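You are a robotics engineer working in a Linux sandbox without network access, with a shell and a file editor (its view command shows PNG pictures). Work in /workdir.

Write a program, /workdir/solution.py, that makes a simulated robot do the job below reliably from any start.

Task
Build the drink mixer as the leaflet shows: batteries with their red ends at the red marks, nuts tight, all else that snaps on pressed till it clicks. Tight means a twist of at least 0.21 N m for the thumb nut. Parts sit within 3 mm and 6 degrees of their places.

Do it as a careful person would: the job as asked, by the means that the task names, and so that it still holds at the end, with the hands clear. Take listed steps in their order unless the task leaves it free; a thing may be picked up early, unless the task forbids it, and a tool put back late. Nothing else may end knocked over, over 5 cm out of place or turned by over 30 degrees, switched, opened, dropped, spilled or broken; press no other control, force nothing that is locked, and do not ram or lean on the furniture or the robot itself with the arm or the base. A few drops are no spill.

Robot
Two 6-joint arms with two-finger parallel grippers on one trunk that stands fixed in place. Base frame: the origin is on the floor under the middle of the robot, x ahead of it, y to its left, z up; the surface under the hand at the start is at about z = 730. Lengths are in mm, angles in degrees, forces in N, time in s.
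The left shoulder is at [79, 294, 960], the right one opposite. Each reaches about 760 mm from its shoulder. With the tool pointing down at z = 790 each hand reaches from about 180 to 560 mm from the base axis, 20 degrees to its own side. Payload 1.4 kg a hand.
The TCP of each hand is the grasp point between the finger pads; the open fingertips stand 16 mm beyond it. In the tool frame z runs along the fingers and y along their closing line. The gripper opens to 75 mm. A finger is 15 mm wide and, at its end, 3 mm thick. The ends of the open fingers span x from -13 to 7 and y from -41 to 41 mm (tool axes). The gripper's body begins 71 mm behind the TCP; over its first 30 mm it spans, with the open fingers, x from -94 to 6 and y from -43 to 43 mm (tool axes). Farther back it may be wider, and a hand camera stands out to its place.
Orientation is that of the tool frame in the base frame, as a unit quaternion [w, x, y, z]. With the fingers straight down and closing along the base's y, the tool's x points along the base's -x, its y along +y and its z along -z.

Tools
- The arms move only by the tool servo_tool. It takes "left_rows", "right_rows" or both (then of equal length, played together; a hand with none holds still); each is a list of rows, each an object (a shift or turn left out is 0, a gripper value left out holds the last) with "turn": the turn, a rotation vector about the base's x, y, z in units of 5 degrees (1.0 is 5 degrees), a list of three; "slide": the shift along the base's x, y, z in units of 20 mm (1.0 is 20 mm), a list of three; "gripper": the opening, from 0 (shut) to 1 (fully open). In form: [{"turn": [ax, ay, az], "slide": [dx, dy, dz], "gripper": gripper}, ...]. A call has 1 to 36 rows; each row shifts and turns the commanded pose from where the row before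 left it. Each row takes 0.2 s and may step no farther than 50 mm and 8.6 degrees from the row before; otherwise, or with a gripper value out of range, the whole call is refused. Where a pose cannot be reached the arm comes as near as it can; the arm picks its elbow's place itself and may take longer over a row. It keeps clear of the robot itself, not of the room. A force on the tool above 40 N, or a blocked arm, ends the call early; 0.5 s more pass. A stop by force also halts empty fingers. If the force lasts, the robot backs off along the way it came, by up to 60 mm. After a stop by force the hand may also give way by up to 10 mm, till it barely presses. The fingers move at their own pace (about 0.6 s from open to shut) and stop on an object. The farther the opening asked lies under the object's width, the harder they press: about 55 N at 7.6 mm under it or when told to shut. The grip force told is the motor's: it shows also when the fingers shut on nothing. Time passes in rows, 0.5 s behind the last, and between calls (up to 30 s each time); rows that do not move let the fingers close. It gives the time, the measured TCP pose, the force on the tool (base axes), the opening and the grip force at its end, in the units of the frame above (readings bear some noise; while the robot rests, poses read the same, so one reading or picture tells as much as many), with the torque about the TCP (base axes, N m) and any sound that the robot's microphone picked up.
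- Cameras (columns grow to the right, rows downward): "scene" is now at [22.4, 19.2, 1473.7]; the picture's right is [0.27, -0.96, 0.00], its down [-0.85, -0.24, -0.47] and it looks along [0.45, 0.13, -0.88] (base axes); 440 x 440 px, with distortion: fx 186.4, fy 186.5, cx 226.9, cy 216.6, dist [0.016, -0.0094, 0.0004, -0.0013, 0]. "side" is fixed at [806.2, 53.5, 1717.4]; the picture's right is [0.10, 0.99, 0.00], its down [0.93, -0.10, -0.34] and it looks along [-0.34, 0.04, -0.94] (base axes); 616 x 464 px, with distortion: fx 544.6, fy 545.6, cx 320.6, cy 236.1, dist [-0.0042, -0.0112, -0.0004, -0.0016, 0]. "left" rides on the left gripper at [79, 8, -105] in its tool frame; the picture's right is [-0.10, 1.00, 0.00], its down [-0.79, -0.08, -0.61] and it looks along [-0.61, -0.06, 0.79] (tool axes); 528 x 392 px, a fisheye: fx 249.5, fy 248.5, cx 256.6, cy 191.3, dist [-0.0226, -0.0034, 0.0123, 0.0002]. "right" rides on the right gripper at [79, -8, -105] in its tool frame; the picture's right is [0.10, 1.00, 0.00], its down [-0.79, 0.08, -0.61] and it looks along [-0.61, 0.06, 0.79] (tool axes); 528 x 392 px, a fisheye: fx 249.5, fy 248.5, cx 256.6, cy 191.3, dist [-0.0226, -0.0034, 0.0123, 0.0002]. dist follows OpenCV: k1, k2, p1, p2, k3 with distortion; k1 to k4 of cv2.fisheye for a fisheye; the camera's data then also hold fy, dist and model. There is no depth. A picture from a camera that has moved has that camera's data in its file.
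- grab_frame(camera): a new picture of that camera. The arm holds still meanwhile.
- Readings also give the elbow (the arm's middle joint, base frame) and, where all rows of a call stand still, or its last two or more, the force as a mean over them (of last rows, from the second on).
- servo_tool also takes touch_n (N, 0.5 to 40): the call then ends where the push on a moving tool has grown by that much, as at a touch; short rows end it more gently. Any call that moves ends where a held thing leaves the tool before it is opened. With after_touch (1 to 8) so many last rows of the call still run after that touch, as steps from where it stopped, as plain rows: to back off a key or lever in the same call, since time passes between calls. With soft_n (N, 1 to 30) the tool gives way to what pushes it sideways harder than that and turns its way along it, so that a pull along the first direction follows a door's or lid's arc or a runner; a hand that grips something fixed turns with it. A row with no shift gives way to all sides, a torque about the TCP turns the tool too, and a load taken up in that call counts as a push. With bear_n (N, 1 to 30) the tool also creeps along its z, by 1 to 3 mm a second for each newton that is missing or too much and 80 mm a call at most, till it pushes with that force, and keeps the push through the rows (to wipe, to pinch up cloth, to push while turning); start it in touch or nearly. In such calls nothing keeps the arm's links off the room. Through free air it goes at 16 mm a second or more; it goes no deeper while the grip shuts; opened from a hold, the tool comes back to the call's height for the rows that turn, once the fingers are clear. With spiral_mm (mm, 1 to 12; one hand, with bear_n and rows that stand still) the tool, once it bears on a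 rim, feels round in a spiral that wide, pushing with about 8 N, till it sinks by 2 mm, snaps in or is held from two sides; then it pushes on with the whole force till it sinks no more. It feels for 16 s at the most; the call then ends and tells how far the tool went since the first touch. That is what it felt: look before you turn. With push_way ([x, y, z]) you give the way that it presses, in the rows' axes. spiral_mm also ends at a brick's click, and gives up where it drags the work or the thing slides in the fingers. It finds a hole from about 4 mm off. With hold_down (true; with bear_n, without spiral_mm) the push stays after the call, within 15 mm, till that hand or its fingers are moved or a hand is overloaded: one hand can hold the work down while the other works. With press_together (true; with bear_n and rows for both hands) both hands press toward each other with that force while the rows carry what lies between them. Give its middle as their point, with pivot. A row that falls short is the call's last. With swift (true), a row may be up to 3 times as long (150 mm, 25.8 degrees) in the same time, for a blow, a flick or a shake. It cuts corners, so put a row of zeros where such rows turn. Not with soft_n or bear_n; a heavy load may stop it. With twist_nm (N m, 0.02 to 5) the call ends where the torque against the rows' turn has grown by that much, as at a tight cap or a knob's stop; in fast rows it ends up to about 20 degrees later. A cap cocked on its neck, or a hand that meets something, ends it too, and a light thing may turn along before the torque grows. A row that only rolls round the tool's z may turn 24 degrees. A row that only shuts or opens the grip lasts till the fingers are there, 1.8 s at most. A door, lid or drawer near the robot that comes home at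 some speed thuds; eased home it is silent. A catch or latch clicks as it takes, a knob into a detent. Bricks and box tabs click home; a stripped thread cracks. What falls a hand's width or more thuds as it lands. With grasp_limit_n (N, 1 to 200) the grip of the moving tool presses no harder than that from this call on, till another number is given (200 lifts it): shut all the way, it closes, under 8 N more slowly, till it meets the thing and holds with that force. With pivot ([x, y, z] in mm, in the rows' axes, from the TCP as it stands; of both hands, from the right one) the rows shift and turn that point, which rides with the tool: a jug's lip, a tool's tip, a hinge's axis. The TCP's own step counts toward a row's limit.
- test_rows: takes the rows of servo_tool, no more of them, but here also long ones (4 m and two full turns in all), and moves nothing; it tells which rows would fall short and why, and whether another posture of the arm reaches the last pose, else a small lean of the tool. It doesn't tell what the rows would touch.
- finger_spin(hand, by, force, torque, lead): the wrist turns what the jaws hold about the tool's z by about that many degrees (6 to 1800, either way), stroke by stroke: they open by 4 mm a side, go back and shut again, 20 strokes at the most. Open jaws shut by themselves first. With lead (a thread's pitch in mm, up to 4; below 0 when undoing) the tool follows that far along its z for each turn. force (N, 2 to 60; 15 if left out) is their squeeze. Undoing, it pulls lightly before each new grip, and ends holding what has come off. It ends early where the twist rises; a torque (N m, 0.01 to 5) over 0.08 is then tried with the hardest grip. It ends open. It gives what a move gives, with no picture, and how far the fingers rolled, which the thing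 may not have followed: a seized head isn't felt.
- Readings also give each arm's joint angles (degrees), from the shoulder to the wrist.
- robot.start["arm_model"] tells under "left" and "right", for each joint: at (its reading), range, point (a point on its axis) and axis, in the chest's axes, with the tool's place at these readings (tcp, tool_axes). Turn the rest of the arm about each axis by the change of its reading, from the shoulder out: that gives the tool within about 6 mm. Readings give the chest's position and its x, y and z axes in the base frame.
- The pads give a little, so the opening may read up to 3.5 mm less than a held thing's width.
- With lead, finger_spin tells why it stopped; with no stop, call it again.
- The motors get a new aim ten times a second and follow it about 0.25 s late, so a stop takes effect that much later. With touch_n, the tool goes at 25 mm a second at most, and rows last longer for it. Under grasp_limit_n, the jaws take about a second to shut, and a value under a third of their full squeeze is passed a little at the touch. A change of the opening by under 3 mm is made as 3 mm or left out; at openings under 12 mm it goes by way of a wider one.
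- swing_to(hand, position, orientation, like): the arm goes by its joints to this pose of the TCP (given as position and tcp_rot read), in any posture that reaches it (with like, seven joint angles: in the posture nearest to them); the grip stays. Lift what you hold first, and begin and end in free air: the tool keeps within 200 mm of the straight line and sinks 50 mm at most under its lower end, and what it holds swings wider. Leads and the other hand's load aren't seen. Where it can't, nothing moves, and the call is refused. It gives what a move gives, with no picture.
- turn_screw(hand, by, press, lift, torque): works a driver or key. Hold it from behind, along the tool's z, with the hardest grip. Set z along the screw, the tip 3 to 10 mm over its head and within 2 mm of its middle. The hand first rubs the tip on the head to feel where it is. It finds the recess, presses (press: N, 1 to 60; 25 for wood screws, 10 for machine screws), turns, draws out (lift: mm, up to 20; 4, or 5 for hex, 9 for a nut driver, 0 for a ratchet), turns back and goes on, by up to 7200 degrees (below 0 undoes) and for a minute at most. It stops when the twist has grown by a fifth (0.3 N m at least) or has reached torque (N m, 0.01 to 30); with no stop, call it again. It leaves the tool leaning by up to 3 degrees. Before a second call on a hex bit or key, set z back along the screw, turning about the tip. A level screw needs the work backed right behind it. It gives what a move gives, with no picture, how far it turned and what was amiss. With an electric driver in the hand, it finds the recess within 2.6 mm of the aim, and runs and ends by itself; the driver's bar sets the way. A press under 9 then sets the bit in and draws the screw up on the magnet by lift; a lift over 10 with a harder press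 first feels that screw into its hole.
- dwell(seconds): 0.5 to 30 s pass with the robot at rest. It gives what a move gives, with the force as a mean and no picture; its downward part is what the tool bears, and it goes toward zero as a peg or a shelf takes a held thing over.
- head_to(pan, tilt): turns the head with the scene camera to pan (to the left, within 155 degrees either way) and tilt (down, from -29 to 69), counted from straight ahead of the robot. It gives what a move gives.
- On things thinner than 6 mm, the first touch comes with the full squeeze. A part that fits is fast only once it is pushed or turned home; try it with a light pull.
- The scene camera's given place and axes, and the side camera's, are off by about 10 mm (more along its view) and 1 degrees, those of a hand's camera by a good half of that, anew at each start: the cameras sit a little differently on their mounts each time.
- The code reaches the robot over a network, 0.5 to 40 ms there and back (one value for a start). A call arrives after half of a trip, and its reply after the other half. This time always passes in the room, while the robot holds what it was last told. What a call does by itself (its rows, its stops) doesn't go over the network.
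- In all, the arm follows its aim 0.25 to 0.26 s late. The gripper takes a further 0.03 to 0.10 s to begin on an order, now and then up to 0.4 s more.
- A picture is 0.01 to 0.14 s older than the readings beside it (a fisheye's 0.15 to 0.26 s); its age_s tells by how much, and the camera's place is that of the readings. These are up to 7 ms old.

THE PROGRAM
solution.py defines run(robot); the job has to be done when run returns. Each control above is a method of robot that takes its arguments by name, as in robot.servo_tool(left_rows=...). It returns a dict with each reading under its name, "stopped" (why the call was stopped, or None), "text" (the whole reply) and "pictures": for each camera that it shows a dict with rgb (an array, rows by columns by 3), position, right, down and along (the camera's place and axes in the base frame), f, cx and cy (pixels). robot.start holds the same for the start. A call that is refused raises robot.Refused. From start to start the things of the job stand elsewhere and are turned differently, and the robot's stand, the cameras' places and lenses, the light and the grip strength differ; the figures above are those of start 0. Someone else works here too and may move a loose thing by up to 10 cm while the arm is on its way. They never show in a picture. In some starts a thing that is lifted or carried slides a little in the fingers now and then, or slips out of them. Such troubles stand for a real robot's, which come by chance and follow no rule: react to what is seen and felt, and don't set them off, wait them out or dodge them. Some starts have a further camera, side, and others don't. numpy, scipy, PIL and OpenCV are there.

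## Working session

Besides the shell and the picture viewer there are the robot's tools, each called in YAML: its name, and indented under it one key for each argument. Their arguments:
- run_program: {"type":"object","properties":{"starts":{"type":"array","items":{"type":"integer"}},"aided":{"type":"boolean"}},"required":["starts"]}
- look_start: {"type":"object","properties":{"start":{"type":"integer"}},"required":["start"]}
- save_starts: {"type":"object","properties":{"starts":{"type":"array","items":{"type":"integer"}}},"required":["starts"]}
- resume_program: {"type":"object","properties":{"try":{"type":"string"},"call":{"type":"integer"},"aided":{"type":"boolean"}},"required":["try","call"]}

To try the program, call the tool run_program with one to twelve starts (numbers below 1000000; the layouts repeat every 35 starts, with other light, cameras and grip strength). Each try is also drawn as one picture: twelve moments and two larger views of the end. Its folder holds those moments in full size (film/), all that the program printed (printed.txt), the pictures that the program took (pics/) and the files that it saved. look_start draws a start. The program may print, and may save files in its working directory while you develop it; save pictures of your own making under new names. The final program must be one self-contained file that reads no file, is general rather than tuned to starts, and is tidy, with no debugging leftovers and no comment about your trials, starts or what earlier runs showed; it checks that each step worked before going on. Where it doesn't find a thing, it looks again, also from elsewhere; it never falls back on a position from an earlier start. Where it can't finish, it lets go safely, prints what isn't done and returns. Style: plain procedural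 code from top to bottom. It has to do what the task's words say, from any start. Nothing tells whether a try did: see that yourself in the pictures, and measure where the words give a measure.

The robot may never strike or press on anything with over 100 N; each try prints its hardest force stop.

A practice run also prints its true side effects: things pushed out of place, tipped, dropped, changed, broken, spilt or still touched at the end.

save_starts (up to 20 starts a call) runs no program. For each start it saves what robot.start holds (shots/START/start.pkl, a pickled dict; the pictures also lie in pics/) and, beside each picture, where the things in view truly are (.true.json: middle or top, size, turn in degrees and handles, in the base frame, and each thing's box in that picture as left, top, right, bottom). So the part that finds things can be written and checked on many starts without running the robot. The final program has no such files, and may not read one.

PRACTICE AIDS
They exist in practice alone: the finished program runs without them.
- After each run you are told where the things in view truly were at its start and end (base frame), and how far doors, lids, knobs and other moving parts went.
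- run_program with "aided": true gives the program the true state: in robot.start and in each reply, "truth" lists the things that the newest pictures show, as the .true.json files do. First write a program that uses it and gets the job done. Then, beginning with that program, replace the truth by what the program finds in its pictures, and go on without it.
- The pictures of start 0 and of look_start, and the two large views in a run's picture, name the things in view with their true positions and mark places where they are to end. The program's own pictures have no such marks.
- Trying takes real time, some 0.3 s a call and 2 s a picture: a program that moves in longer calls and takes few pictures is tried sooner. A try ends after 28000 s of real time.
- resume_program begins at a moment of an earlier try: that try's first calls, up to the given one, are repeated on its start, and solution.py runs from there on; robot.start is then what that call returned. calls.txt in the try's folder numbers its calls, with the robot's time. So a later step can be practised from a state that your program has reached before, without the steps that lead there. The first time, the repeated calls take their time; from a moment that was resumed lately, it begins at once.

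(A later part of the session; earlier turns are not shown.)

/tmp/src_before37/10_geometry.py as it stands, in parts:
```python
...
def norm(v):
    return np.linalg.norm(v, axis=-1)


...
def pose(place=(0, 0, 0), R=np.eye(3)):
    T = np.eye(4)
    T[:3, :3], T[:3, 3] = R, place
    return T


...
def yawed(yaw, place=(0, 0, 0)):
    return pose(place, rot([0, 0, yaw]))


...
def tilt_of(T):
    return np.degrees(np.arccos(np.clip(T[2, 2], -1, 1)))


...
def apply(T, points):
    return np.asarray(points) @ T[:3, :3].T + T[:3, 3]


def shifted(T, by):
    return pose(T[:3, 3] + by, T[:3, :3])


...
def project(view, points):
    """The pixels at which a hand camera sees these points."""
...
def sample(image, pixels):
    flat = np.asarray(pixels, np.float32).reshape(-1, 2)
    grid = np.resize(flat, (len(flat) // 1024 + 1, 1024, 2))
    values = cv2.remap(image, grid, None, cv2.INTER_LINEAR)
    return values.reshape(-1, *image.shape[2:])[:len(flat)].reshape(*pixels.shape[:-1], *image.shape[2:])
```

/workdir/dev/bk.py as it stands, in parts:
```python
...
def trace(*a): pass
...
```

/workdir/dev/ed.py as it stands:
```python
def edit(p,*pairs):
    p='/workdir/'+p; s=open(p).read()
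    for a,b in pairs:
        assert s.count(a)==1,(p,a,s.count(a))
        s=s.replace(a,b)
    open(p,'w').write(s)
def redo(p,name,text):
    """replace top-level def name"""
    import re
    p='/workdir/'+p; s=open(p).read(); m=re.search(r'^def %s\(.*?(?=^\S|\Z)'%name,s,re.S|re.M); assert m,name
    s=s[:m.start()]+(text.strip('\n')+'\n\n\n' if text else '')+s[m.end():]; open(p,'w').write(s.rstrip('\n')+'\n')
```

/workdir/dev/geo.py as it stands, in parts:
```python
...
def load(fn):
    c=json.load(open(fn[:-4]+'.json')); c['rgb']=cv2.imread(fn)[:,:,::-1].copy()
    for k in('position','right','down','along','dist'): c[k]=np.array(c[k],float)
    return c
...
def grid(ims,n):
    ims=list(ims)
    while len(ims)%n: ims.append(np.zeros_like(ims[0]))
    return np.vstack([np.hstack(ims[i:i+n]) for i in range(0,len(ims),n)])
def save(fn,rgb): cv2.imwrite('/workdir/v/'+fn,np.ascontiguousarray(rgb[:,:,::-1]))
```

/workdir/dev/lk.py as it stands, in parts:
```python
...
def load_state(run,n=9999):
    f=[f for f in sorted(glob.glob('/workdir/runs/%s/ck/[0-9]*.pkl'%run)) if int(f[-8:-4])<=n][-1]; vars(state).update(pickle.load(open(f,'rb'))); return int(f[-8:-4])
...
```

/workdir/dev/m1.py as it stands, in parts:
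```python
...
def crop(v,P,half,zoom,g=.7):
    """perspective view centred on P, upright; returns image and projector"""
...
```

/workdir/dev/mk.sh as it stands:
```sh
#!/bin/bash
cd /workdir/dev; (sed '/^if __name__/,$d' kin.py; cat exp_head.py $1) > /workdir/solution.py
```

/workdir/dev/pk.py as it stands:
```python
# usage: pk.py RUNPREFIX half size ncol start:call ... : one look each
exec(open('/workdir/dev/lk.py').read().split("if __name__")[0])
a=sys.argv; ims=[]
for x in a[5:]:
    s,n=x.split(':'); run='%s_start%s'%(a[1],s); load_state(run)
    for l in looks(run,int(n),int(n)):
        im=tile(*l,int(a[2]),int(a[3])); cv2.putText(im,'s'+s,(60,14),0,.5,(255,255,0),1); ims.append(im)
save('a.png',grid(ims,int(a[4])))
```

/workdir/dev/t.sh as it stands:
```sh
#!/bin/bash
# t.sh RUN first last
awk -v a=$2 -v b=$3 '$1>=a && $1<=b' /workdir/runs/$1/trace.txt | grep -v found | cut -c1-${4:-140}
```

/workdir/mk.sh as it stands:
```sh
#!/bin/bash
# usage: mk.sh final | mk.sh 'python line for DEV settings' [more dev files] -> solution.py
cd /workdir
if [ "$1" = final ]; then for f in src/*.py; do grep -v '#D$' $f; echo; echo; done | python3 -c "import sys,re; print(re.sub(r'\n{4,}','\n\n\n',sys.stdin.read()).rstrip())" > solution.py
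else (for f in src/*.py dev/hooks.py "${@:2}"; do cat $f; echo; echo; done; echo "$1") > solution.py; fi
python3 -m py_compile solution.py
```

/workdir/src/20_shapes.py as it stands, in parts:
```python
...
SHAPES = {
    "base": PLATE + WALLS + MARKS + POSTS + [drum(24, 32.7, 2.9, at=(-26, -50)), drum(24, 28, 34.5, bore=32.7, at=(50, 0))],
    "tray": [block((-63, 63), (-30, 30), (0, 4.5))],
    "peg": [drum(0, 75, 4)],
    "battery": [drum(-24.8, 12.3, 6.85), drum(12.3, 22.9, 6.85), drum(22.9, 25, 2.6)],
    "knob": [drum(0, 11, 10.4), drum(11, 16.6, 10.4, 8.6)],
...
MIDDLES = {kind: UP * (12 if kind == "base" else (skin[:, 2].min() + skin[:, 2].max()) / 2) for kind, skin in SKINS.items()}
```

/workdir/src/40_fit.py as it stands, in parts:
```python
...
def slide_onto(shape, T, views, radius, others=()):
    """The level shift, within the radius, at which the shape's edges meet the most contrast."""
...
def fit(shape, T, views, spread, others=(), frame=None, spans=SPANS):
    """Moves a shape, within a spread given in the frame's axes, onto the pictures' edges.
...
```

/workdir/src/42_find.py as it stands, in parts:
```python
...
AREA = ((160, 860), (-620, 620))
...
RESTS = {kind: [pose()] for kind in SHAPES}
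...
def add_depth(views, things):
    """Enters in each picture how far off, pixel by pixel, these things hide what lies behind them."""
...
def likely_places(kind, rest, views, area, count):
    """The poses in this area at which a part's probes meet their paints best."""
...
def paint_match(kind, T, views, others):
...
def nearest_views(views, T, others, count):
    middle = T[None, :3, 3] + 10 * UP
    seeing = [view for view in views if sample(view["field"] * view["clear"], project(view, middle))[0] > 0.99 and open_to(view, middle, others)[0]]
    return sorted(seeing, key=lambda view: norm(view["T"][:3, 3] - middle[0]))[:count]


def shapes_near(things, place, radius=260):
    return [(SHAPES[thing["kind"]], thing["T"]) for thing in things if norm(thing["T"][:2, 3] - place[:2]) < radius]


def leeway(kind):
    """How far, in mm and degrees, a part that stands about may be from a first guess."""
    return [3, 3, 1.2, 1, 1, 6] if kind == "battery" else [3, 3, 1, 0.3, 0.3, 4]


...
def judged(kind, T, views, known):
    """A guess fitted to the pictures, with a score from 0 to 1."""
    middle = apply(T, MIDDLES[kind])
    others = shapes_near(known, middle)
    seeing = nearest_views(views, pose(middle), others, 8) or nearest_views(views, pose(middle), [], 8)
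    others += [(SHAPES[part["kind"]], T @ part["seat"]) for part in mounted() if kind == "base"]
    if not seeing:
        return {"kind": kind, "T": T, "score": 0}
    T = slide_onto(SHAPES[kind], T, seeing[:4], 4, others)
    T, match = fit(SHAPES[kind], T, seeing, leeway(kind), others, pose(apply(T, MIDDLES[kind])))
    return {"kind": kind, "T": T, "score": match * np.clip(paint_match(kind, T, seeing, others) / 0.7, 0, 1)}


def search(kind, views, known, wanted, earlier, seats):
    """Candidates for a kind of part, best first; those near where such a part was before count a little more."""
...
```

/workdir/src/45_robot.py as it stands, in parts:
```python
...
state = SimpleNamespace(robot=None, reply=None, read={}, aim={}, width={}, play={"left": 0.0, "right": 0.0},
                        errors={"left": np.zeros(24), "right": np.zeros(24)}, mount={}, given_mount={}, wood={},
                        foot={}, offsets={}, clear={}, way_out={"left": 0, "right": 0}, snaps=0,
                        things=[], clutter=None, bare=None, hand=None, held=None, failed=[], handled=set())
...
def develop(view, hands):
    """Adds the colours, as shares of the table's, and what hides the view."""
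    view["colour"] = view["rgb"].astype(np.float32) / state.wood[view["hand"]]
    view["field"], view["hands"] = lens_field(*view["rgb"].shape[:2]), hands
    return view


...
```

View /workdir/v/a.png

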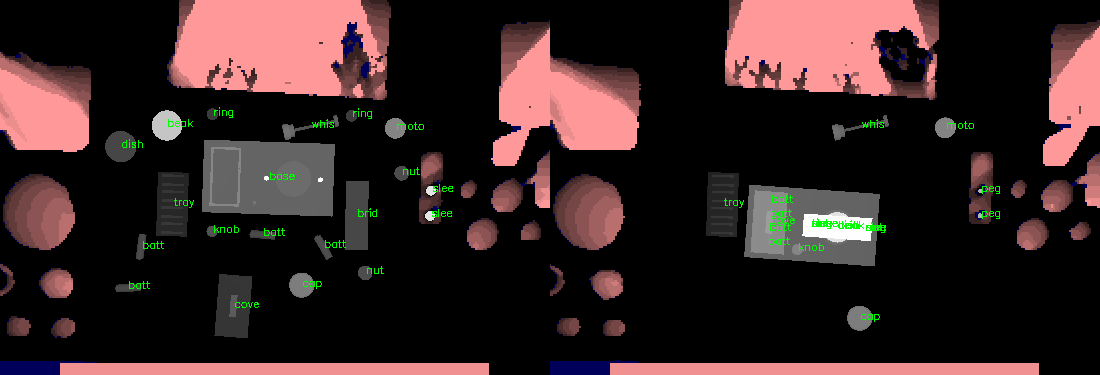

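```bash
cd /workdir && dev/t.sh 039_start212 640 810; awk '$1>=660 && $1<=675' runs/039_start212/servo.txt | cut -c1-190; cat dev/sv.py | head -40; python3 dev/pk.py 039 90 330 4 212:81 212:90 $(ls runs/039_start212/looks | sed 's/.pkl//' | awk '$1+0>=650 && $1+0<=805 {printf "212:%d ", $1}') 214:313 214:316
```

```text
644   touch (6, 0) 2.8 [3.6 6.  6.7] [ 0.2 -0.2  0.3] F[-7.7  8.   4.5]
657   touch (0, 0) -2.8 [1.8 1.1 1.2] [ 0.4 -0.4 -0. ] F[-0.8  1.   1.2]
657   down 1.2 [1.8 1.1 1.2] [ 0.4 -0.4 -0. ] F[-0.8  1.   1.2]
662   base [-0.4 -1.4  0.5] [-0.  0.  0.] m 0.50
662   SITS dish [1.  0.4 1.1] [ 0.4 -0.2 -0. ] m 0.35 0.29 c 0.05
662 CK 606s cpu 74s
662 MOVE beaker [ 229.1 -236.4] to [265. -70.] ('right', 15) tilt 75 ease 21
667   fit beaker [ 1.  -0.9  0.1] [-0.   0.   0.2] m 0.57 c 0.75 v 1
671   fit beaker [ 0.8 -1.1 -2. ] [-0.   0.  -0.5] m 0.47 c 0.82 v 2
672    ! right hand out of reach, approached as far as the arm can: row 2 (row 2: the arm would meet the robot's body; short by 4.0 mm and 0
673    ! right hand out of reach, approached as far as the arm can: row 1 (row 1: the arm would meet the robot's body; short by 3.0 mm and 0
673   held back [-0.6 -0.  -8.3] [-0.1  0.3 -0.1] [-0.2, 1.0, 0.7]
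673 TROUBLE the hand is held back @ fit_next relocate pick grasp settle
674    ! right hand out of reach, approached as far as the arm can: row 1 (row 1: the arm would meet the robot's body; short by 9.0 mm and 0
726 CK 674s cpu 87s
726 MOVE beaker [ 234.6 -236.9] to [265.  35.] ('right', 15) tilt 75 ease 30
729   fit beaker [-0.6 -0.3 -0.2] [-0.   0.   0.1] m 0.54 c 0.80 v 1
732   fit beaker [ 1.2 -1.3 -1. ] [-0.   0.  -0.9] m 0.46 c 0.76 v 2
733    ! right hand out of reach, approached as far as the arm can: row 1 (row 1: the arm would meet the robot's body; short by 6.0 mm and 0
734    ! right hand out of reach, approached as far as the arm can: row 1 (row 1: the arm would meet the robot's body; short by 4.0 mm and 0
734   held back [ -0.3  -1.3 -17.6] [-0.1  0.2 -0.9] [0.1, 0.3, 0.1]
734 TROUBLE the hand is held back @ fit_next relocate pick grasp settle
735    ! right hand out of reach, approached as far as the arm can: row 2 (row 2: the arm would meet the robot's body; short by 9.0 mm and 0
787 CK 736s cpu 102s
787 MOVE beaker [ 234.8 -236.6] to [233.2 -66.8] ('right', 16) tilt 80 ease 23
790   fit beaker [ 0.9 -0.3  0.3] [-0.   0.   0.2] m 0.58 c 0.65 v 1
791    ! right hand out of reach, approached as far as the arm can: row 2 (row 2: the arm would meet the robot's body; short by 4.0 mm and 0
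795   fit beaker [ 0.2 -0.2 -0.3] [-0.   0.  -0.2] m 0.57 c 0.88 v 2
799   fit beaker [ 0.1 -0.2 -0.3] [-0.1  0.  -0. ] m 0.55 c 0.79 v 3
800   shut beaker [-0.1  0.2 -0.4] [ 0.2 -0.1  0.1] w 56.8
801   in hand [ 1.   1.7 -0.2] [ 0.  -0.1 -1.2] m 0.60
803   in hand [ 0.  -0.1 -0.1] [-0.  0.  0.] m 0.60 0.60 0.26 0.21
805    ! stopped in row 8 (right hand): the held thing left the tool; the commanded pose is now the measured one
805 TROUBLE the beaker slipped out of the fingers @ fit_next relocate set_down travel servo
807    ! heard: thud, thud
660 l 2 [0 0 0] [0 0 0] -> [476.3 -92.9 791.7] [ 46.1  48.8   0.   93.1 -11.6 103.6  16.4] [ 1.1 -1.6 -0.5] 9.8 836.3
661 l 5 [ 0.2  0.6 30.1] [ 0. -0.  0.] -> [476.8 -92.  821.2] [ 46.   45.    0.   92.   -6.6 103.6  16.4] [ 0.8  0.2 -0.8] 9.8 837.9
663 l 36 [-202.9  515.9  150.8] [ 5.5 41.2 52.4] -> [274.7 421.7 977.7] [-27.6  -1.9   0.  106.4  69.1  92.2  -2.5] [-2.5 -0.6 -1.3] 9.8 847.2
664 l 3 [-31.1   7.4   8. ] [-2.5  2.5  4.2] -> [242.7 430.5 986. ] [-33.8  -3.6   0.  106.2  74.3  91.3  -4.2] [1.2 0.2 0. ] 9.8 848.3
665 r 2 [0 0 0] [0 0 0] -> [ 221.  -431.8  981. ] [-36.8  -2.    0.  107.   77.7  92.2  -3.8] [ 0.9  0.4 -0.4] 72.2 849.4
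666 r 13 [  -2.   106.8 -170.6] [  2.5  21.3 -61.9] -> [ 219.1 -324.8  811.8] [-27.3  14.5   0.  137.6  49.2  86.6  68.2] [ 0.3 -0.5  0.2] 72.2 852.6
668 r 2 [ 1.1 -0.4 -4.2] [ 0.3  0.1 -0. ] -> [ 219.6 -324.9  808.1] [-27.3  15.6   0.  137.5  48.3  86.4  68.1] [-0.5  0.1  0.7] 72.2 853.6
669 r 3 [  0.3  -0.8 -20.5] [-0.   0.  -0.1] -> [ 220.4 -326.2  787.6] [-27.5  19.9   0.  138.4  43.   86.4  67.9] [0.4 0.8 0.4] 72.2 854.8
670 r 2 [-0.5  0.2 -1.6] [ 0.   0.1 -0.2] -> [ 218.9 -325.6  786.1] [-27.8  20.6   0.  138.4  42.9  86.3  67.9] [-0.3  0.1  0.1] 72.2 855.7
672 r 3 [  0.7  -1.3 -20.4] [-0.3 -0.5 -0.3] -> [ 220.3 -326.9  771.8] [-28.   23.3   0.  139.2  38.7  86.3  67.9] [ 0.6 -0.4  1.1] 72.2 856.7
673 r 3 [-0.9  0.  -7.8] [-0.1  0.3 -0.1] -> [ 220.3 -326.9  771.9] [-28.   23.2   0.  139.2  38.7  86.3  67.9] [-0.2  1.   0.7] 72.2 857.4
674 r 5 [ 0.7 -0.1 38.5] [-0. -0. -0.] -> [ 220.3 -326.9  771.9] [-28.   23.3   0.  139.2  38.7  86.3  67.9] [1.4 1.  0.2] 72.2 858.1
675 r 15 [   0.8 -106.6  208.3] [ -3.5 -21.1  62.1] -> [ 220.8 -431.5  977.9] [-36.8  -2.5   0.  108.   76.7  92.1  -3.4] [-0.2 -0.1  0.1] 72.2 861.7
# usage: sv.py run kind first last [half] : crops of the shots around the TCP
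import sys
exec(open('/workdir/dev/lib.py').read())
src=open('/workdir/dev/m1.py').read().split('\n',2)[2]; exec(src)
def sheet(run,sel=None,half=45,size=330,n=4,out='a.png',dots=True):
    S=pickle.load(open('/workdir/runs/%s/shots.pkl'%run,'rb')); ims=[]
    for i,(tag,v,things) in enumerate(S):
        if sel is not None and i not in sel: continue
        v=dict(v); state.wood={v['hand']:np.ones(3,np.float32)}; develop(v,v['hands'])
        P=v.get('aim',apply(v['tool'],[0,0,18])); im,pr=crop(v,P,half,size/2/half,.65); im=cv2.resize(im,(size,size))
        if dots:
          for t in things:
            if norm(t['T'][:3,3]-P)<260:
                pts,_=shown_edges(SHAPES[t['kind']],t['T'],v,[(SHAPES[o['kind']],o['T']) for o in things if o is not t and norm(o['T'][:3,3]-P)<260]+v['hands'])
                if len(pts): draw(im,pr,pts)
        cv2.putText(im,'%d %s'%(i,tag),(3,14),0,.5,(255,255,0),1); ims.append(im)
    save(out,grid(ims,n)); print(len(S),[s[0] for s in S])
if __name__=='__main__':
    a=sys.argv; sheet(a[1],eval(a[2]) if len(a)>2 else None,*map(int,a[3:]))
```

View /workdir/v/a.png

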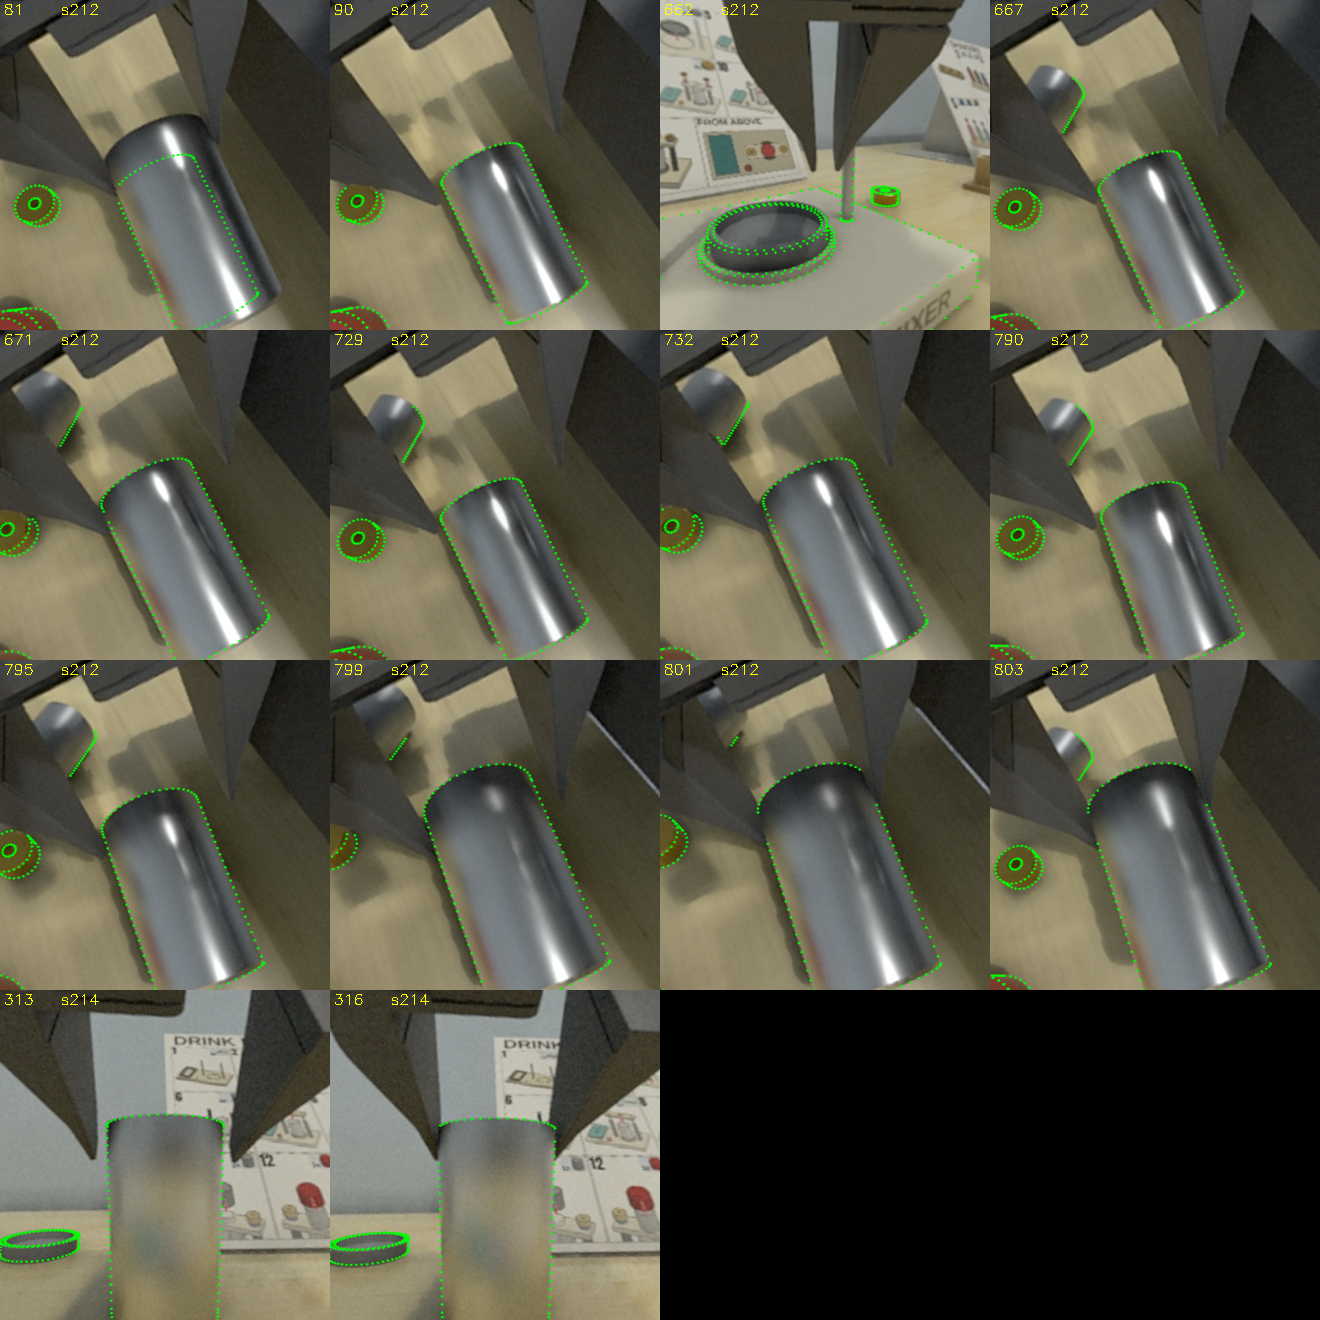

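```bash
cd /workdir && cat > dev/sl.py <<'E'
import glob,re,numpy as np
for f in sorted(glob.glob('/workdir/runs/0[234]*/trace.txt')):
    cur=None;o=[]
    for l in open(f):
        w=l.split()
        if len(w)<2: continue
        if w[1] in('JOB','MOVE'): cur=w[2]+re.search(r'tilt (\d+)',l).group(1); k=0
        elif w[1]=='in' and cur:
            k+=1; v=[np.array(x.split(),float) for x in re.findall(r'\[([^\]]*)\]',l)]
            if k>1 and (np.abs(v[0]).max()>2.4 or np.abs(v[1]).max()>5): o.append('%s@%s#%d(%.0f,%.0f,%.0f°)'%(cur,w[0],k,v[0][0],v[0][2],v[1][1]))
        elif w[1]=='TROUBLE' and ('slipped' in l or 'not in the f' in l): o.append('OUT:%s@%s'%(cur,w[0]))
    if o: print(f.split('/')[-2],*o)
E
python3 dev/sl.py; dev/t.sh 039_start237 560 580;  dev/t.sh 039_start238 720 735; dev/t.sh 038_start196 655 668; dev/t.sh 035_start85 548 565
```

```text
035_start74 beaker75@989#2(-3,0,2°)
035_start78 cap28@1639#5(1,3,-2°)
035_start80 whisk42@1705#6(2,0,-1°)
035_start81 bridge10@802#3(1,-4,-4°)
035_start82 beaker20@588#2(3,0,-2°)
035_start85 knob10@378#3(-0,-12,1°) OUT:beaker10@564
035_start88 battery0@316#2(0,2,1°)
036_start118 beaker48@214#2(3,1,-2°)
036_start121 beaker42@222#2(3,1,-2°)
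038_start175 sleeve63@1126#2(-1,-4,0°) sleeve63@1232#5(3,0,-2°)
038_start179 motor0@83#3(1,-5,-2°) beaker75@910#2(4,1,-3°)
038_start187 beaker0@1262#5(3,0,-2°)
038_start188 battery0@328#2(0,3,0°) beaker48@420#2(3,1,-2°)
038_start196 OUT:bridge28@667
039_start211 sleeve72@98#2(-4,0,3°)
039_start212 beaker75@81#3(-0,-4,-0°) OUT:beaker80@805
039_start214 OUT:beaker63@317
039_start216 battery48@587#3(-0,-3,6°) motor42@1996#3(0,-3,-0°)
039_start229 whisk28@1646#4(7,-0,-4°)
039_start237 OUT:dish48@574 sleeve63@762#2(3,-1,-2°) sleeve63@823#5(4,0,-3°) sleeve63@861#7(5,-1,-4°)
039_start238 OUT:sleeve20@733
565   fit dish [ 0.1  0.1 -0.3] [-0. -0.  0.] m 0.42 c 0.51 v 2
571   fit dish [ 0.  -0.1  0.3] [-0.1  0.2  0. ] m 0.41 c 0.36 v 3
572   shut dish [ 0.2  0.  -0.9] [0.1 0.1 0. ] w 1.6
573   in hand [-0.   0.1  0.4] [-0.6  0.2 -0. ] m 0.44
574    ! stopped in row 6 (right hand): the held thing left the tool; the commanded pose is now the measured one
574 TROUBLE the dish slipped out of the fingers @ fit_next pick back_out follow steer servo
724   fit sleeve [-0.4 -0.1  0.1] [-0.1  0.1 -0.1] m 0.53 c 0.62 v 2
727   fit sleeve [-0.5  0.1  0.4] [-0.  0. -0.] m 0.52 c 0.58 v 3
728   shut sleeve [-0.7 -0.2 -1.3] [-0.1 -0.4 -0.1] w 16.6
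729   in hand [0.6 0.  0.2] [ 0.   0.1 -0. ] m 0.53
731   in hand [-0.1 -0.   0.1] [ 0.  0. -0.] m 0.47 0.40 0.42 0.26
733    ! heard: thud | stopped in row 23 (right hand): the held thing left the tool; the commanded pose is now the measured one
733 TROUBLE the sleeve slipped out of the fingers @ fit_next mount <genexpr> insert travel servo
657   fit bridge [ 0.1 -0.1  0.1] [-0.  0. -0.] m 0.59 c 0.59
664   fit bridge [ 0.1 -0.1  0.1] [ 0.  -0.1 -0. ] m 0.52 c 0.53
665   shut bridge [0.3 0.1 0.1] [ 0.  -0.2  0.2] w 42.9
666   in hand [ 0.8 -0.5  0.1] [ 0.   0.  -0.8] m 0.47
667    ! stopped in row 6 (right hand): the held thing left the tool; the commanded pose is now the measured one
667 TROUBLE the bridge slipped out of the fingers @ fit_next pick back_out follow steer servo
548   base [-0.7 -1.3 -1.2] [-0.5  0.1 -0. ] m 0.53
548   SITS beaker [ 5.  -0.9  1.5] [-0.  -0.9 -0. ] m 0.67 0.64 c 0.95
548 CK 784s cpu 85s
548 JOB beaker [453.4  17.7] [50.  0.] ('left', 5) tilt 10 15 0 merit 57
552   fit beaker [1.3 3.9 3.5] [-0.3 -0.4  1.4] m 0.60 c 0.34
556   fit beaker [0.4 0.1 0.2] [-0.2 -0.2  0.8] m 0.63 c 0.50
561   fit beaker [ 0.1 -0.3 -0.4] [-0.1 -0.1  0.1] m 0.61 c 0.62
562   shut beaker [ 0.  -0.7  0. ] [ 0.2 -0.   0.2] w 57.6
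563   in hand [-2.  -0.5 -0. ] [-0.2  0.4 -0. ] m 0.62
564    ! stopped in row 6 (left hand): the held thing left the tool; the commanded pose is now the measured one
564 TROUBLE the beaker is not in the fingers @ fit_next pick check_hold
```

```bash
cd /workdir && cat dev/m1.py | head -30; ls runs/039_start214/ck runs/035_start85/ck | grep views | tr '\n' ' '; cat > dev/vw.py <<'E'
# vw.py RUN n x y z half : crops of the survey views round a point
exec(open('/workdir/dev/lk.py').read().split("if __name__")[0])
def views_of(run,n):
    load_state(run,n); return [develop(v,v['hands']) for v in pickle.load(open('/workdir/runs/%s/ck/views%04d.pkl'%(run,n),'rb'))]
if __name__=='__main__':
    a=sys.argv; V=views_of(a[1],int(a[2])); P=np.array(a[3:6],float); half=int(a[6]); ims=[]
    for v in sorted(V,key=lambda v:norm(v['T'][:3,3]-P)):
        if sample(v['field'],project(v,P[None]))[0]>.99: ims.append(cv2.resize(crop(v,P,half,220/2/half,.65)[0],(220,220)))
    save('a.png',grid(ims[:12],6))
E
python3 dev/vw.py 039_start214 373 665 170 757 110
```

```text
exec(open('/workdir/dev/lib.py').read())
V,W,u=pickle.load(open('/workdir/dev/v6c.pkl','rb'))
def ortho(v,T,xr,yr,z,res):
    xs=np.arange(xr[0],xr[1],res)+res/2; ys=np.arange(yr[1],yr[0],-res)-res/2
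    P=np.stack(np.broadcast_arrays(xs[None,:],ys[:,None],z),-1)
    px=project(v,apply(T,P)).astype(np.float32)
    return cv2.remap(v['rgb'],px,None,cv2.INTER_CUBIC)
def gridlines(im,xr,yr,res,step=10):
    im=np.ascontiguousarray(im).copy(); o=im.copy()
    for x in np.arange(np.ceil(xr[0]/step)*step,xr[1],step):
        c=int(round((x-xr[0])/res-.5)); cv2.line(o,(c,0),(c,im.shape[0]),(0,255,255),1)
    for y in np.arange(np.ceil(yr[0]/step)*step,yr[1],step):
        r=int(round((yr[1]-y)/res-.5)); cv2.line(o,(0,r),(im.shape[1],r),(0,255,255),1)
    im=cv2.addWeighted(im,.75,o,.25,0)
    for x in np.arange(np.ceil(xr[0]/step)*step,xr[1],step):
        c=int(round((x-xr[0])/res)); cv2.putText(im,'%d'%x,(c+1,10),0,.33,(255,255,0),1)
    for y in np.arange(np.ceil(yr[0]/step)*step,yr[1],step):
        r=int(round((yr[1]-y)/res)); cv2.putText(im,'%d'%y,(0,r-1),0,.33,(255,255,0),1)
    return im
def bright(im,g=0.6): return (255*(np.clip(im,0,255)/255.)**g).astype(np.uint8)
def crop(v,P,half,zoom,g=.7):
    """perspective view centred on P, upright; returns image and projector"""
    c=v['T'][:3,3]; z=unit(np.array(P,float)-c); x=unit(np.cross(z,UP)); y=np.cross(z,x); d=norm(np.array(P)-c)
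    n=int(2*half*zoom); a=(np.arange(n)+.5)/zoom-half
    pts=np.array(P)+a[None,:,None]*x+a[:,None,None]*y
    im=cv2.remap(v['rgb'],project(v,pts).astype(np.float32),None,cv2.INTER_CUBIC)
    def pr(Q):
        q=np.array(Q,float)-c; s=d/(q@z); return np.stack([((q@x)*s+half)*zoom-.5,((q@y)*s+half)*zoom-.5],-1)
    return np.ascontiguousarray(bright(im,g)),pr
def best_views(Vs,P,n,occl=True):
views0054.pkl views0618.pkl views0670.pkl views0722.pkl views0774.pkl views0826.pkl views0878.pkl views0930.pkl views0054.pkl views0373.pkl 
```

View /workdir/v/a.png

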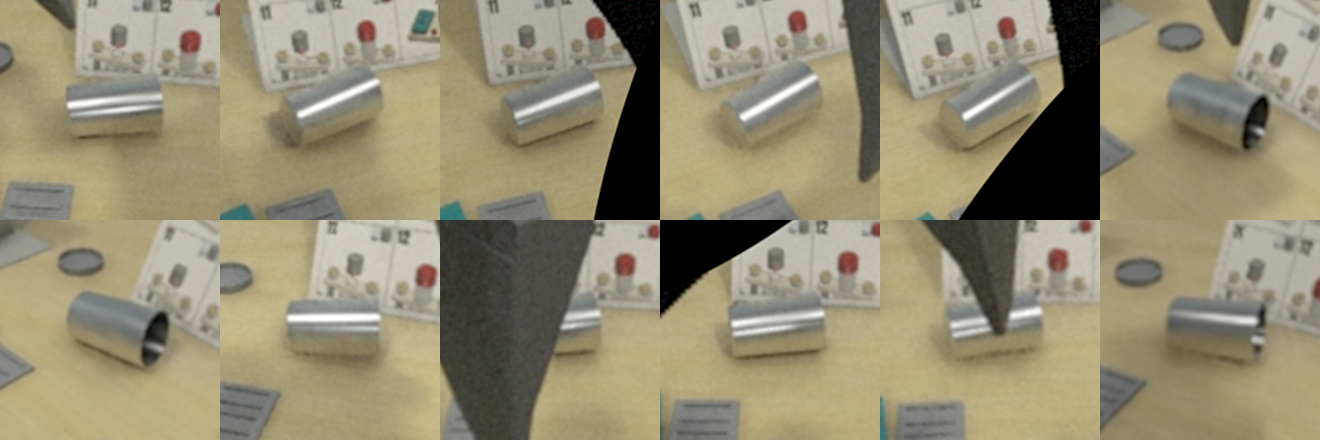

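```bash
cd /workdir && cat > dev/lb.py <<'E'
exec(open('/workdir/dev/vw.py').read().split("if __name__=='__main__':\n    a=")[0])
import time
for run,n in (('039_start214',373),('035_start85',618),('039_start212',180),('039_start212',726)):
    V=views_of(run,n); known=[t for t in state.things if t['kind'] in('base','tray','cover','bridge') or 'seat' in t]
    for v in V: v.pop('depth',None)
    add_depth(V,known); print(run); t0=time.time()
    for rest in RESTS['beaker'][1:]:
        for T in likely_places('beaker',rest,V,AREA,8):
            m=apply(T,MIDDLES['beaker']); j=judged('beaker',T,V,known); F=j['T']; others=shapes_near(known,m); S=nearest_views(V,pose(m),others,8)
            print('  ',m[:2].round(),T[:2,2].round(1),'c %.2f'%paint_match('beaker',T,S,others),'->',apply(F,MIDDLES['beaker']).round(),F[:2,2].round(1),'c %.2f'%paint_match('beaker',F,S,others),'score %.2f'%j['score'])
    print(time.time()-t0)
E
python3 dev/lb.py; grep -A0 "steel beaker" -o runs/035_start85/*.txt | head -2
```

```text
039_start214
   [652. 156.] [ 0.3 -1. ] c 0.64 -> [648. 158. 759.] [ 0.4 -0.9] c 0.56 score 0.17
   [660. 174.] [0.2 1. ] c 0.63 -> [664. 174. 757.] [0.3 1. ] c 0.57 score 0.15
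   [342. 422.] [0. 1.] c 0.60 -> [347. 426. 758.] [-0.  1.] c 0.58 score 0.12
   [ 686. -620.] [-0.1  1. ] c 0.54 -> [ 687. -625.  758.] [-0.1  1. ] c 0.50 score 0.13
   [ 696. -126.] [0.1 1. ] c 0.48 -> [ 687. -123.  756.] [0.1 1. ] c 0.32 score 0.06
   [698. -22.] [0.2 1. ] c 0.50 -> [694. -17. 759.] [0.2 1. ] c 0.45 score 0.13
   [696. -44.] [0.2 1. ] c 0.51 -> [695. -41. 758.] [0.3 1. ] c 0.48 score 0.12
   [ 474. -480.] [0. 1.] c 0.49 -> [ 473. -486.  757.] [-0.  1.] c 0.51 score 0.12
2.3913426399230957
035_start85
   [ 592. -602.] [-0.1  1. ] c 0.69 -> [ 590. -603.  758.] [-0.1  1. ] c 0.69 score 0.14
   [264. 474.] [0. 1.] c 0.55 -> [263. 472. 758.] [-0.  1.] c 0.57 score 0.15
   [612. 160.] [-0.1  1. ] c 0.60 -> [617. 165. 758.] [-0.1  1. ] c 0.51 score 0.15
   [608.  60.] [-0.3 -1. ] c 0.58 -> [610.  55. 757.] [-0.3 -0.9] c 0.45 score 0.12
   [628.  82.] [0.7 0.7] c 0.55 -> [626.  83. 756.] [0.6 0.8] c 0.46 score 0.12
   [400. -10.] [-0.2  1. ] c 0.52 -> [405.  -6. 757.] [-0.2  1. ] c 0.47 score 0.11
   [ 380. -422.] [0. 1.] c 0.50 -> [ 384. -421.  758.] [0. 1.] c 0.42 score 0.11
   [404.  32.] [0.2 1. ] c 0.35 -> [409.  40. 758.] [0.2 1. ] c 0.31 score 0.07
2.8786494731903076
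039_start212
   [ 228. -284.] [-0.1 -1. ] c 0.87 -> [ 228. -282.  758.] [-0. -1.] c 0.86 score 0.43
   [256. 378.] [0. 1.] c 0.61 -> [253. 381. 758.] [0. 1.] c 0.56 score 0.13
   [634.  50.] [0.2 1. ] c 0.43 -> [639.  51. 756.] [0.2 1. ] c 0.48 score 0.12
   [630. 152.] [-0.3  1. ] c 0.56 -> [636. 157. 756.] [-0.3  1. ] c 0.42 score 0.10
   [ 388. -498.] [ 0. -1.] c 0.53 -> [ 389. -496.  758.] [ 0. -1.] c 0.53 score 0.13
   [620. 204.] [0.1 1. ] c 0.58 -> [625. 200. 758.] [0.1 1. ] c 0.48 score 0.11
   [622. 176.] [-0.2  1. ] c 0.50 -> [620. 181. 758.] [-0.2  1. ] c 0.43 score 0.09
   [644. -54.] [0. 1.] c 0.45 -> [640. -49. 758.] [0. 1.] c 0.35 score 0.07
2.4509286880493164
039_start212
   [ 234. -286.] [-0.1 -1. ] c 0.87 -> [ 233. -282.  757.] [-0. -1.] c 0.86 score 0.44
   [256. 378.] [0. 1.] c 0.61 -> [253. 381. 757.] [0. 1.] c 0.56 score 0.13
   [636.  54.] [0.2 1. ] c 0.48 -> [642.  52. 757.] [0.2 1. ] c 0.46 score 0.12
   [628. 150.] [ 0.3 -1. ] c 0.54 -> [631. 147. 757.] [ 0.3 -1. ] c 0.48 score 0.09
   [460. -22.] [-1.   0.2] c 0.29 -> [464. -17. 757.] [-1.   0.2] c 0.17 score 0.03
   [ 390. -504.] [0. 1.] c 0.53 -> [ 393. -499.  758.] [0. 1.] c 0.48 score 0.12
   [ 744. -146.] [-0.9 -0.5] c 0.59 -> [ 749. -149.  758.] [-0.9 -0.4] c 0.54 score 0.13
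   [620. 208.] [0.2 1. ] c 0.53 -> [627. 213. 757.] [0.2 1. ] c 0.48 score 0.11
2.8555843830108643
```

```bash
cd /workdir && cat > /tmp/e3.py <<'E'
exec(open('/workdir/dev/ed.py').read())
edit('src/42_find.py',
('''    T = slide_onto(SHAPES[kind], T, seeing[:4], 4, others)
    T, match = fit(SHAPES[kind], T, seeing, leeway(kind), others, pose(apply(T, MIDDLES[kind])))
''','''    fallen, fits = kind != "battery" and tilt_of(T) > 45, []
    for turn in (0, -12, 12, 168, 180, 192)[:3 if kind == "sleeve" else 6] if fallen else [0]:
        start = slide_onto(SHAPES[kind], yawed(turn, middle) @ shifted(T, -middle), seeing[:4], 16 if fallen else 4, others)
        fits.append(fit(SHAPES[kind], start, seeing, leeway(kind), others, pose(apply(start, MIDDLES[kind]))))
    T, match = max(fits, key=lambda result: result[1])
'''))
E
python3 /tmp/e3.py && ./mk.sh "DEV.most=9" && python3 dev/lb.py; tail -5 runs/035_start85/printed.txt; ls runs/035_start85
```

```text
039_start214
   [652. 156.] [ 0.3 -1. ] c 0.64 -> [671. 167. 758.] [ 0.2 -1. ] c 0.58 score 0.40
   [660. 174.] [0.2 1. ] c 0.63 -> [671. 167. 758.] [ 0.2 -1. ] c 0.58 score 0.40
   [342. 422.] [0. 1.] c 0.60 -> [351. 429. 758.] [-0.2  1. ] c 0.49 score 0.12
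   [ 686. -620.] [-0.1  1. ] c 0.54 -> [ 684. -613.  758.] [ 0.2 -1. ] c 0.52 score 0.17
   [ 696. -126.] [0.1 1. ] c 0.48 -> [ 685. -124.  758.] [-0.1  1. ] c 0.32 score 0.07
   [698. -22.] [0.2 1. ] c 0.50 -> [687. -36. 759.] [0.2 1. ] c 0.36 score 0.11
   [696. -44.] [0.2 1. ] c 0.51 -> [686. -46. 757.] [0. 1.] c 0.39 score 0.11
   [ 474. -480.] [0. 1.] c 0.49 -> [ 493. -462.  758.] [ 0.2 -1. ] c 0.13 score 0.03
9.26558804512024
035_start85
   [ 592. -602.] [-0.1  1. ] c 0.69 -> [ 612. -615.  759.] [ 0.3 -1. ] c 0.48 score 0.16
   [264. 474.] [0. 1.] c 0.55 -> [264. 493. 758.] [-0. -1.] c 0.44 score 0.14
   [612. 160.] [-0.1  1. ] c 0.60 -> [620. 150. 756.] [-0.1  1. ] c 0.40 score 0.11
   [608.  60.] [-0.3 -1. ] c 0.58 -> [619.  49. 756.] [-0.1 -1. ] c 0.29 score 0.08
   [628.  82.] [0.7 0.7] c 0.55 -> [633. 100. 757.] [0.5 0.9] c 0.21 score 0.06
   [400. -10.] [-0.2  1. ] c 0.52 -> [409. -10. 757.] [ 0. -1.] c 0.39 score 0.10
   [ 380. -422.] [0. 1.] c 0.50 -> [ 398. -420.  758.] [-0. -1.] c 0.22 score 0.07
   [404.  32.] [0.2 1. ] c 0.35 -> [412.  47. 758.] [0.2 1. ] c 0.28 score 0.09
9.411252975463867
039_start212
   [ 228. -284.] [-0.1 -1. ] c 0.87 -> [ 228. -282.  758.] [-0. -1.] c 0.86 score 0.43
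   [256. 378.] [0. 1.] c 0.61 -> [253. 381. 758.] [0. 1.] c 0.56 score 0.13
   [634.  50.] [0.2 1. ] c 0.43 -> [652.  46. 756.] [-0.1 -1. ] c 0.26 score 0.07
   [630. 152.] [-0.3  1. ] c 0.56 -> [650. 157. 757.] [ 0.6 -0.8] c 0.04 score 0.01
   [ 388. -498.] [ 0. -1.] c 0.53 -> [ 396. -481.  758.] [-0. -1.] c 0.24 score 0.07
   [620. 204.] [0.1 1. ] c 0.58 -> [630. 217. 757.] [0.1 1. ] c 0.49 score 0.14
   [622. 176.] [-0.2  1. ] c 0.50 -> [634. 183. 758.] [ 0. -1.] c 0.37 score 0.09
   [644. -54.] [0. 1.] c 0.45 -> [658. -39. 757.] [0.3 1. ] c 0.32 score 0.09
8.083197116851807
039_start212
   [ 234. -286.] [-0.1 -1. ] c 0.87 -> [ 233. -282.  757.] [-0. -1.] c 0.86 score 0.44
   [256. 378.] [0. 1.] c 0.61 -> [253. 385. 757.] [0. 1.] c 0.53 score 0.13
   [636.  54.] [0.2 1. ] c 0.48 -> [652.  47. 757.] [-0.1 -1. ] c 0.27 score 0.08
   [628. 150.] [ 0.3 -1. ] c 0.54 -> [646. 153. 758.] [ 0.6 -0.8] c 0.08 score 0.02
   [460. -22.] [-1.   0.2] c 0.29 -> [470. -32. 755.] [ 0.9 -0.4] c 0.19 score 0.05
   [ 390. -504.] [0. 1.] c 0.53 -> [ 410. -515.  758.] [-0.2 -1. ] c 0.07 score 0.02
   [ 744. -146.] [-0.9 -0.5] c 0.59 -> [ 750. -127.  757.] [-0.9 -0.3] c 0.24 score 0.08
   [620. 208.] [0.2 1. ] c 0.53 -> [632. 217. 757.] [0. 1.] c 0.50 score 0.14
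9.334038019180298
Trouble: no beaker is to be seen
Trouble: no beaker is to be seen
Trouble: no beaker is to be seen
Trouble: no beaker is to be seen
stopped for a look
calls.txt
ck
film
film.png
looks
pics
printed.txt
servo.txt
solution.py
trace.txt
```

```bash
cd /workdir && python3 dev/vw.py 035_start85 618 440 15 770 130
```

```text
(no output)
```

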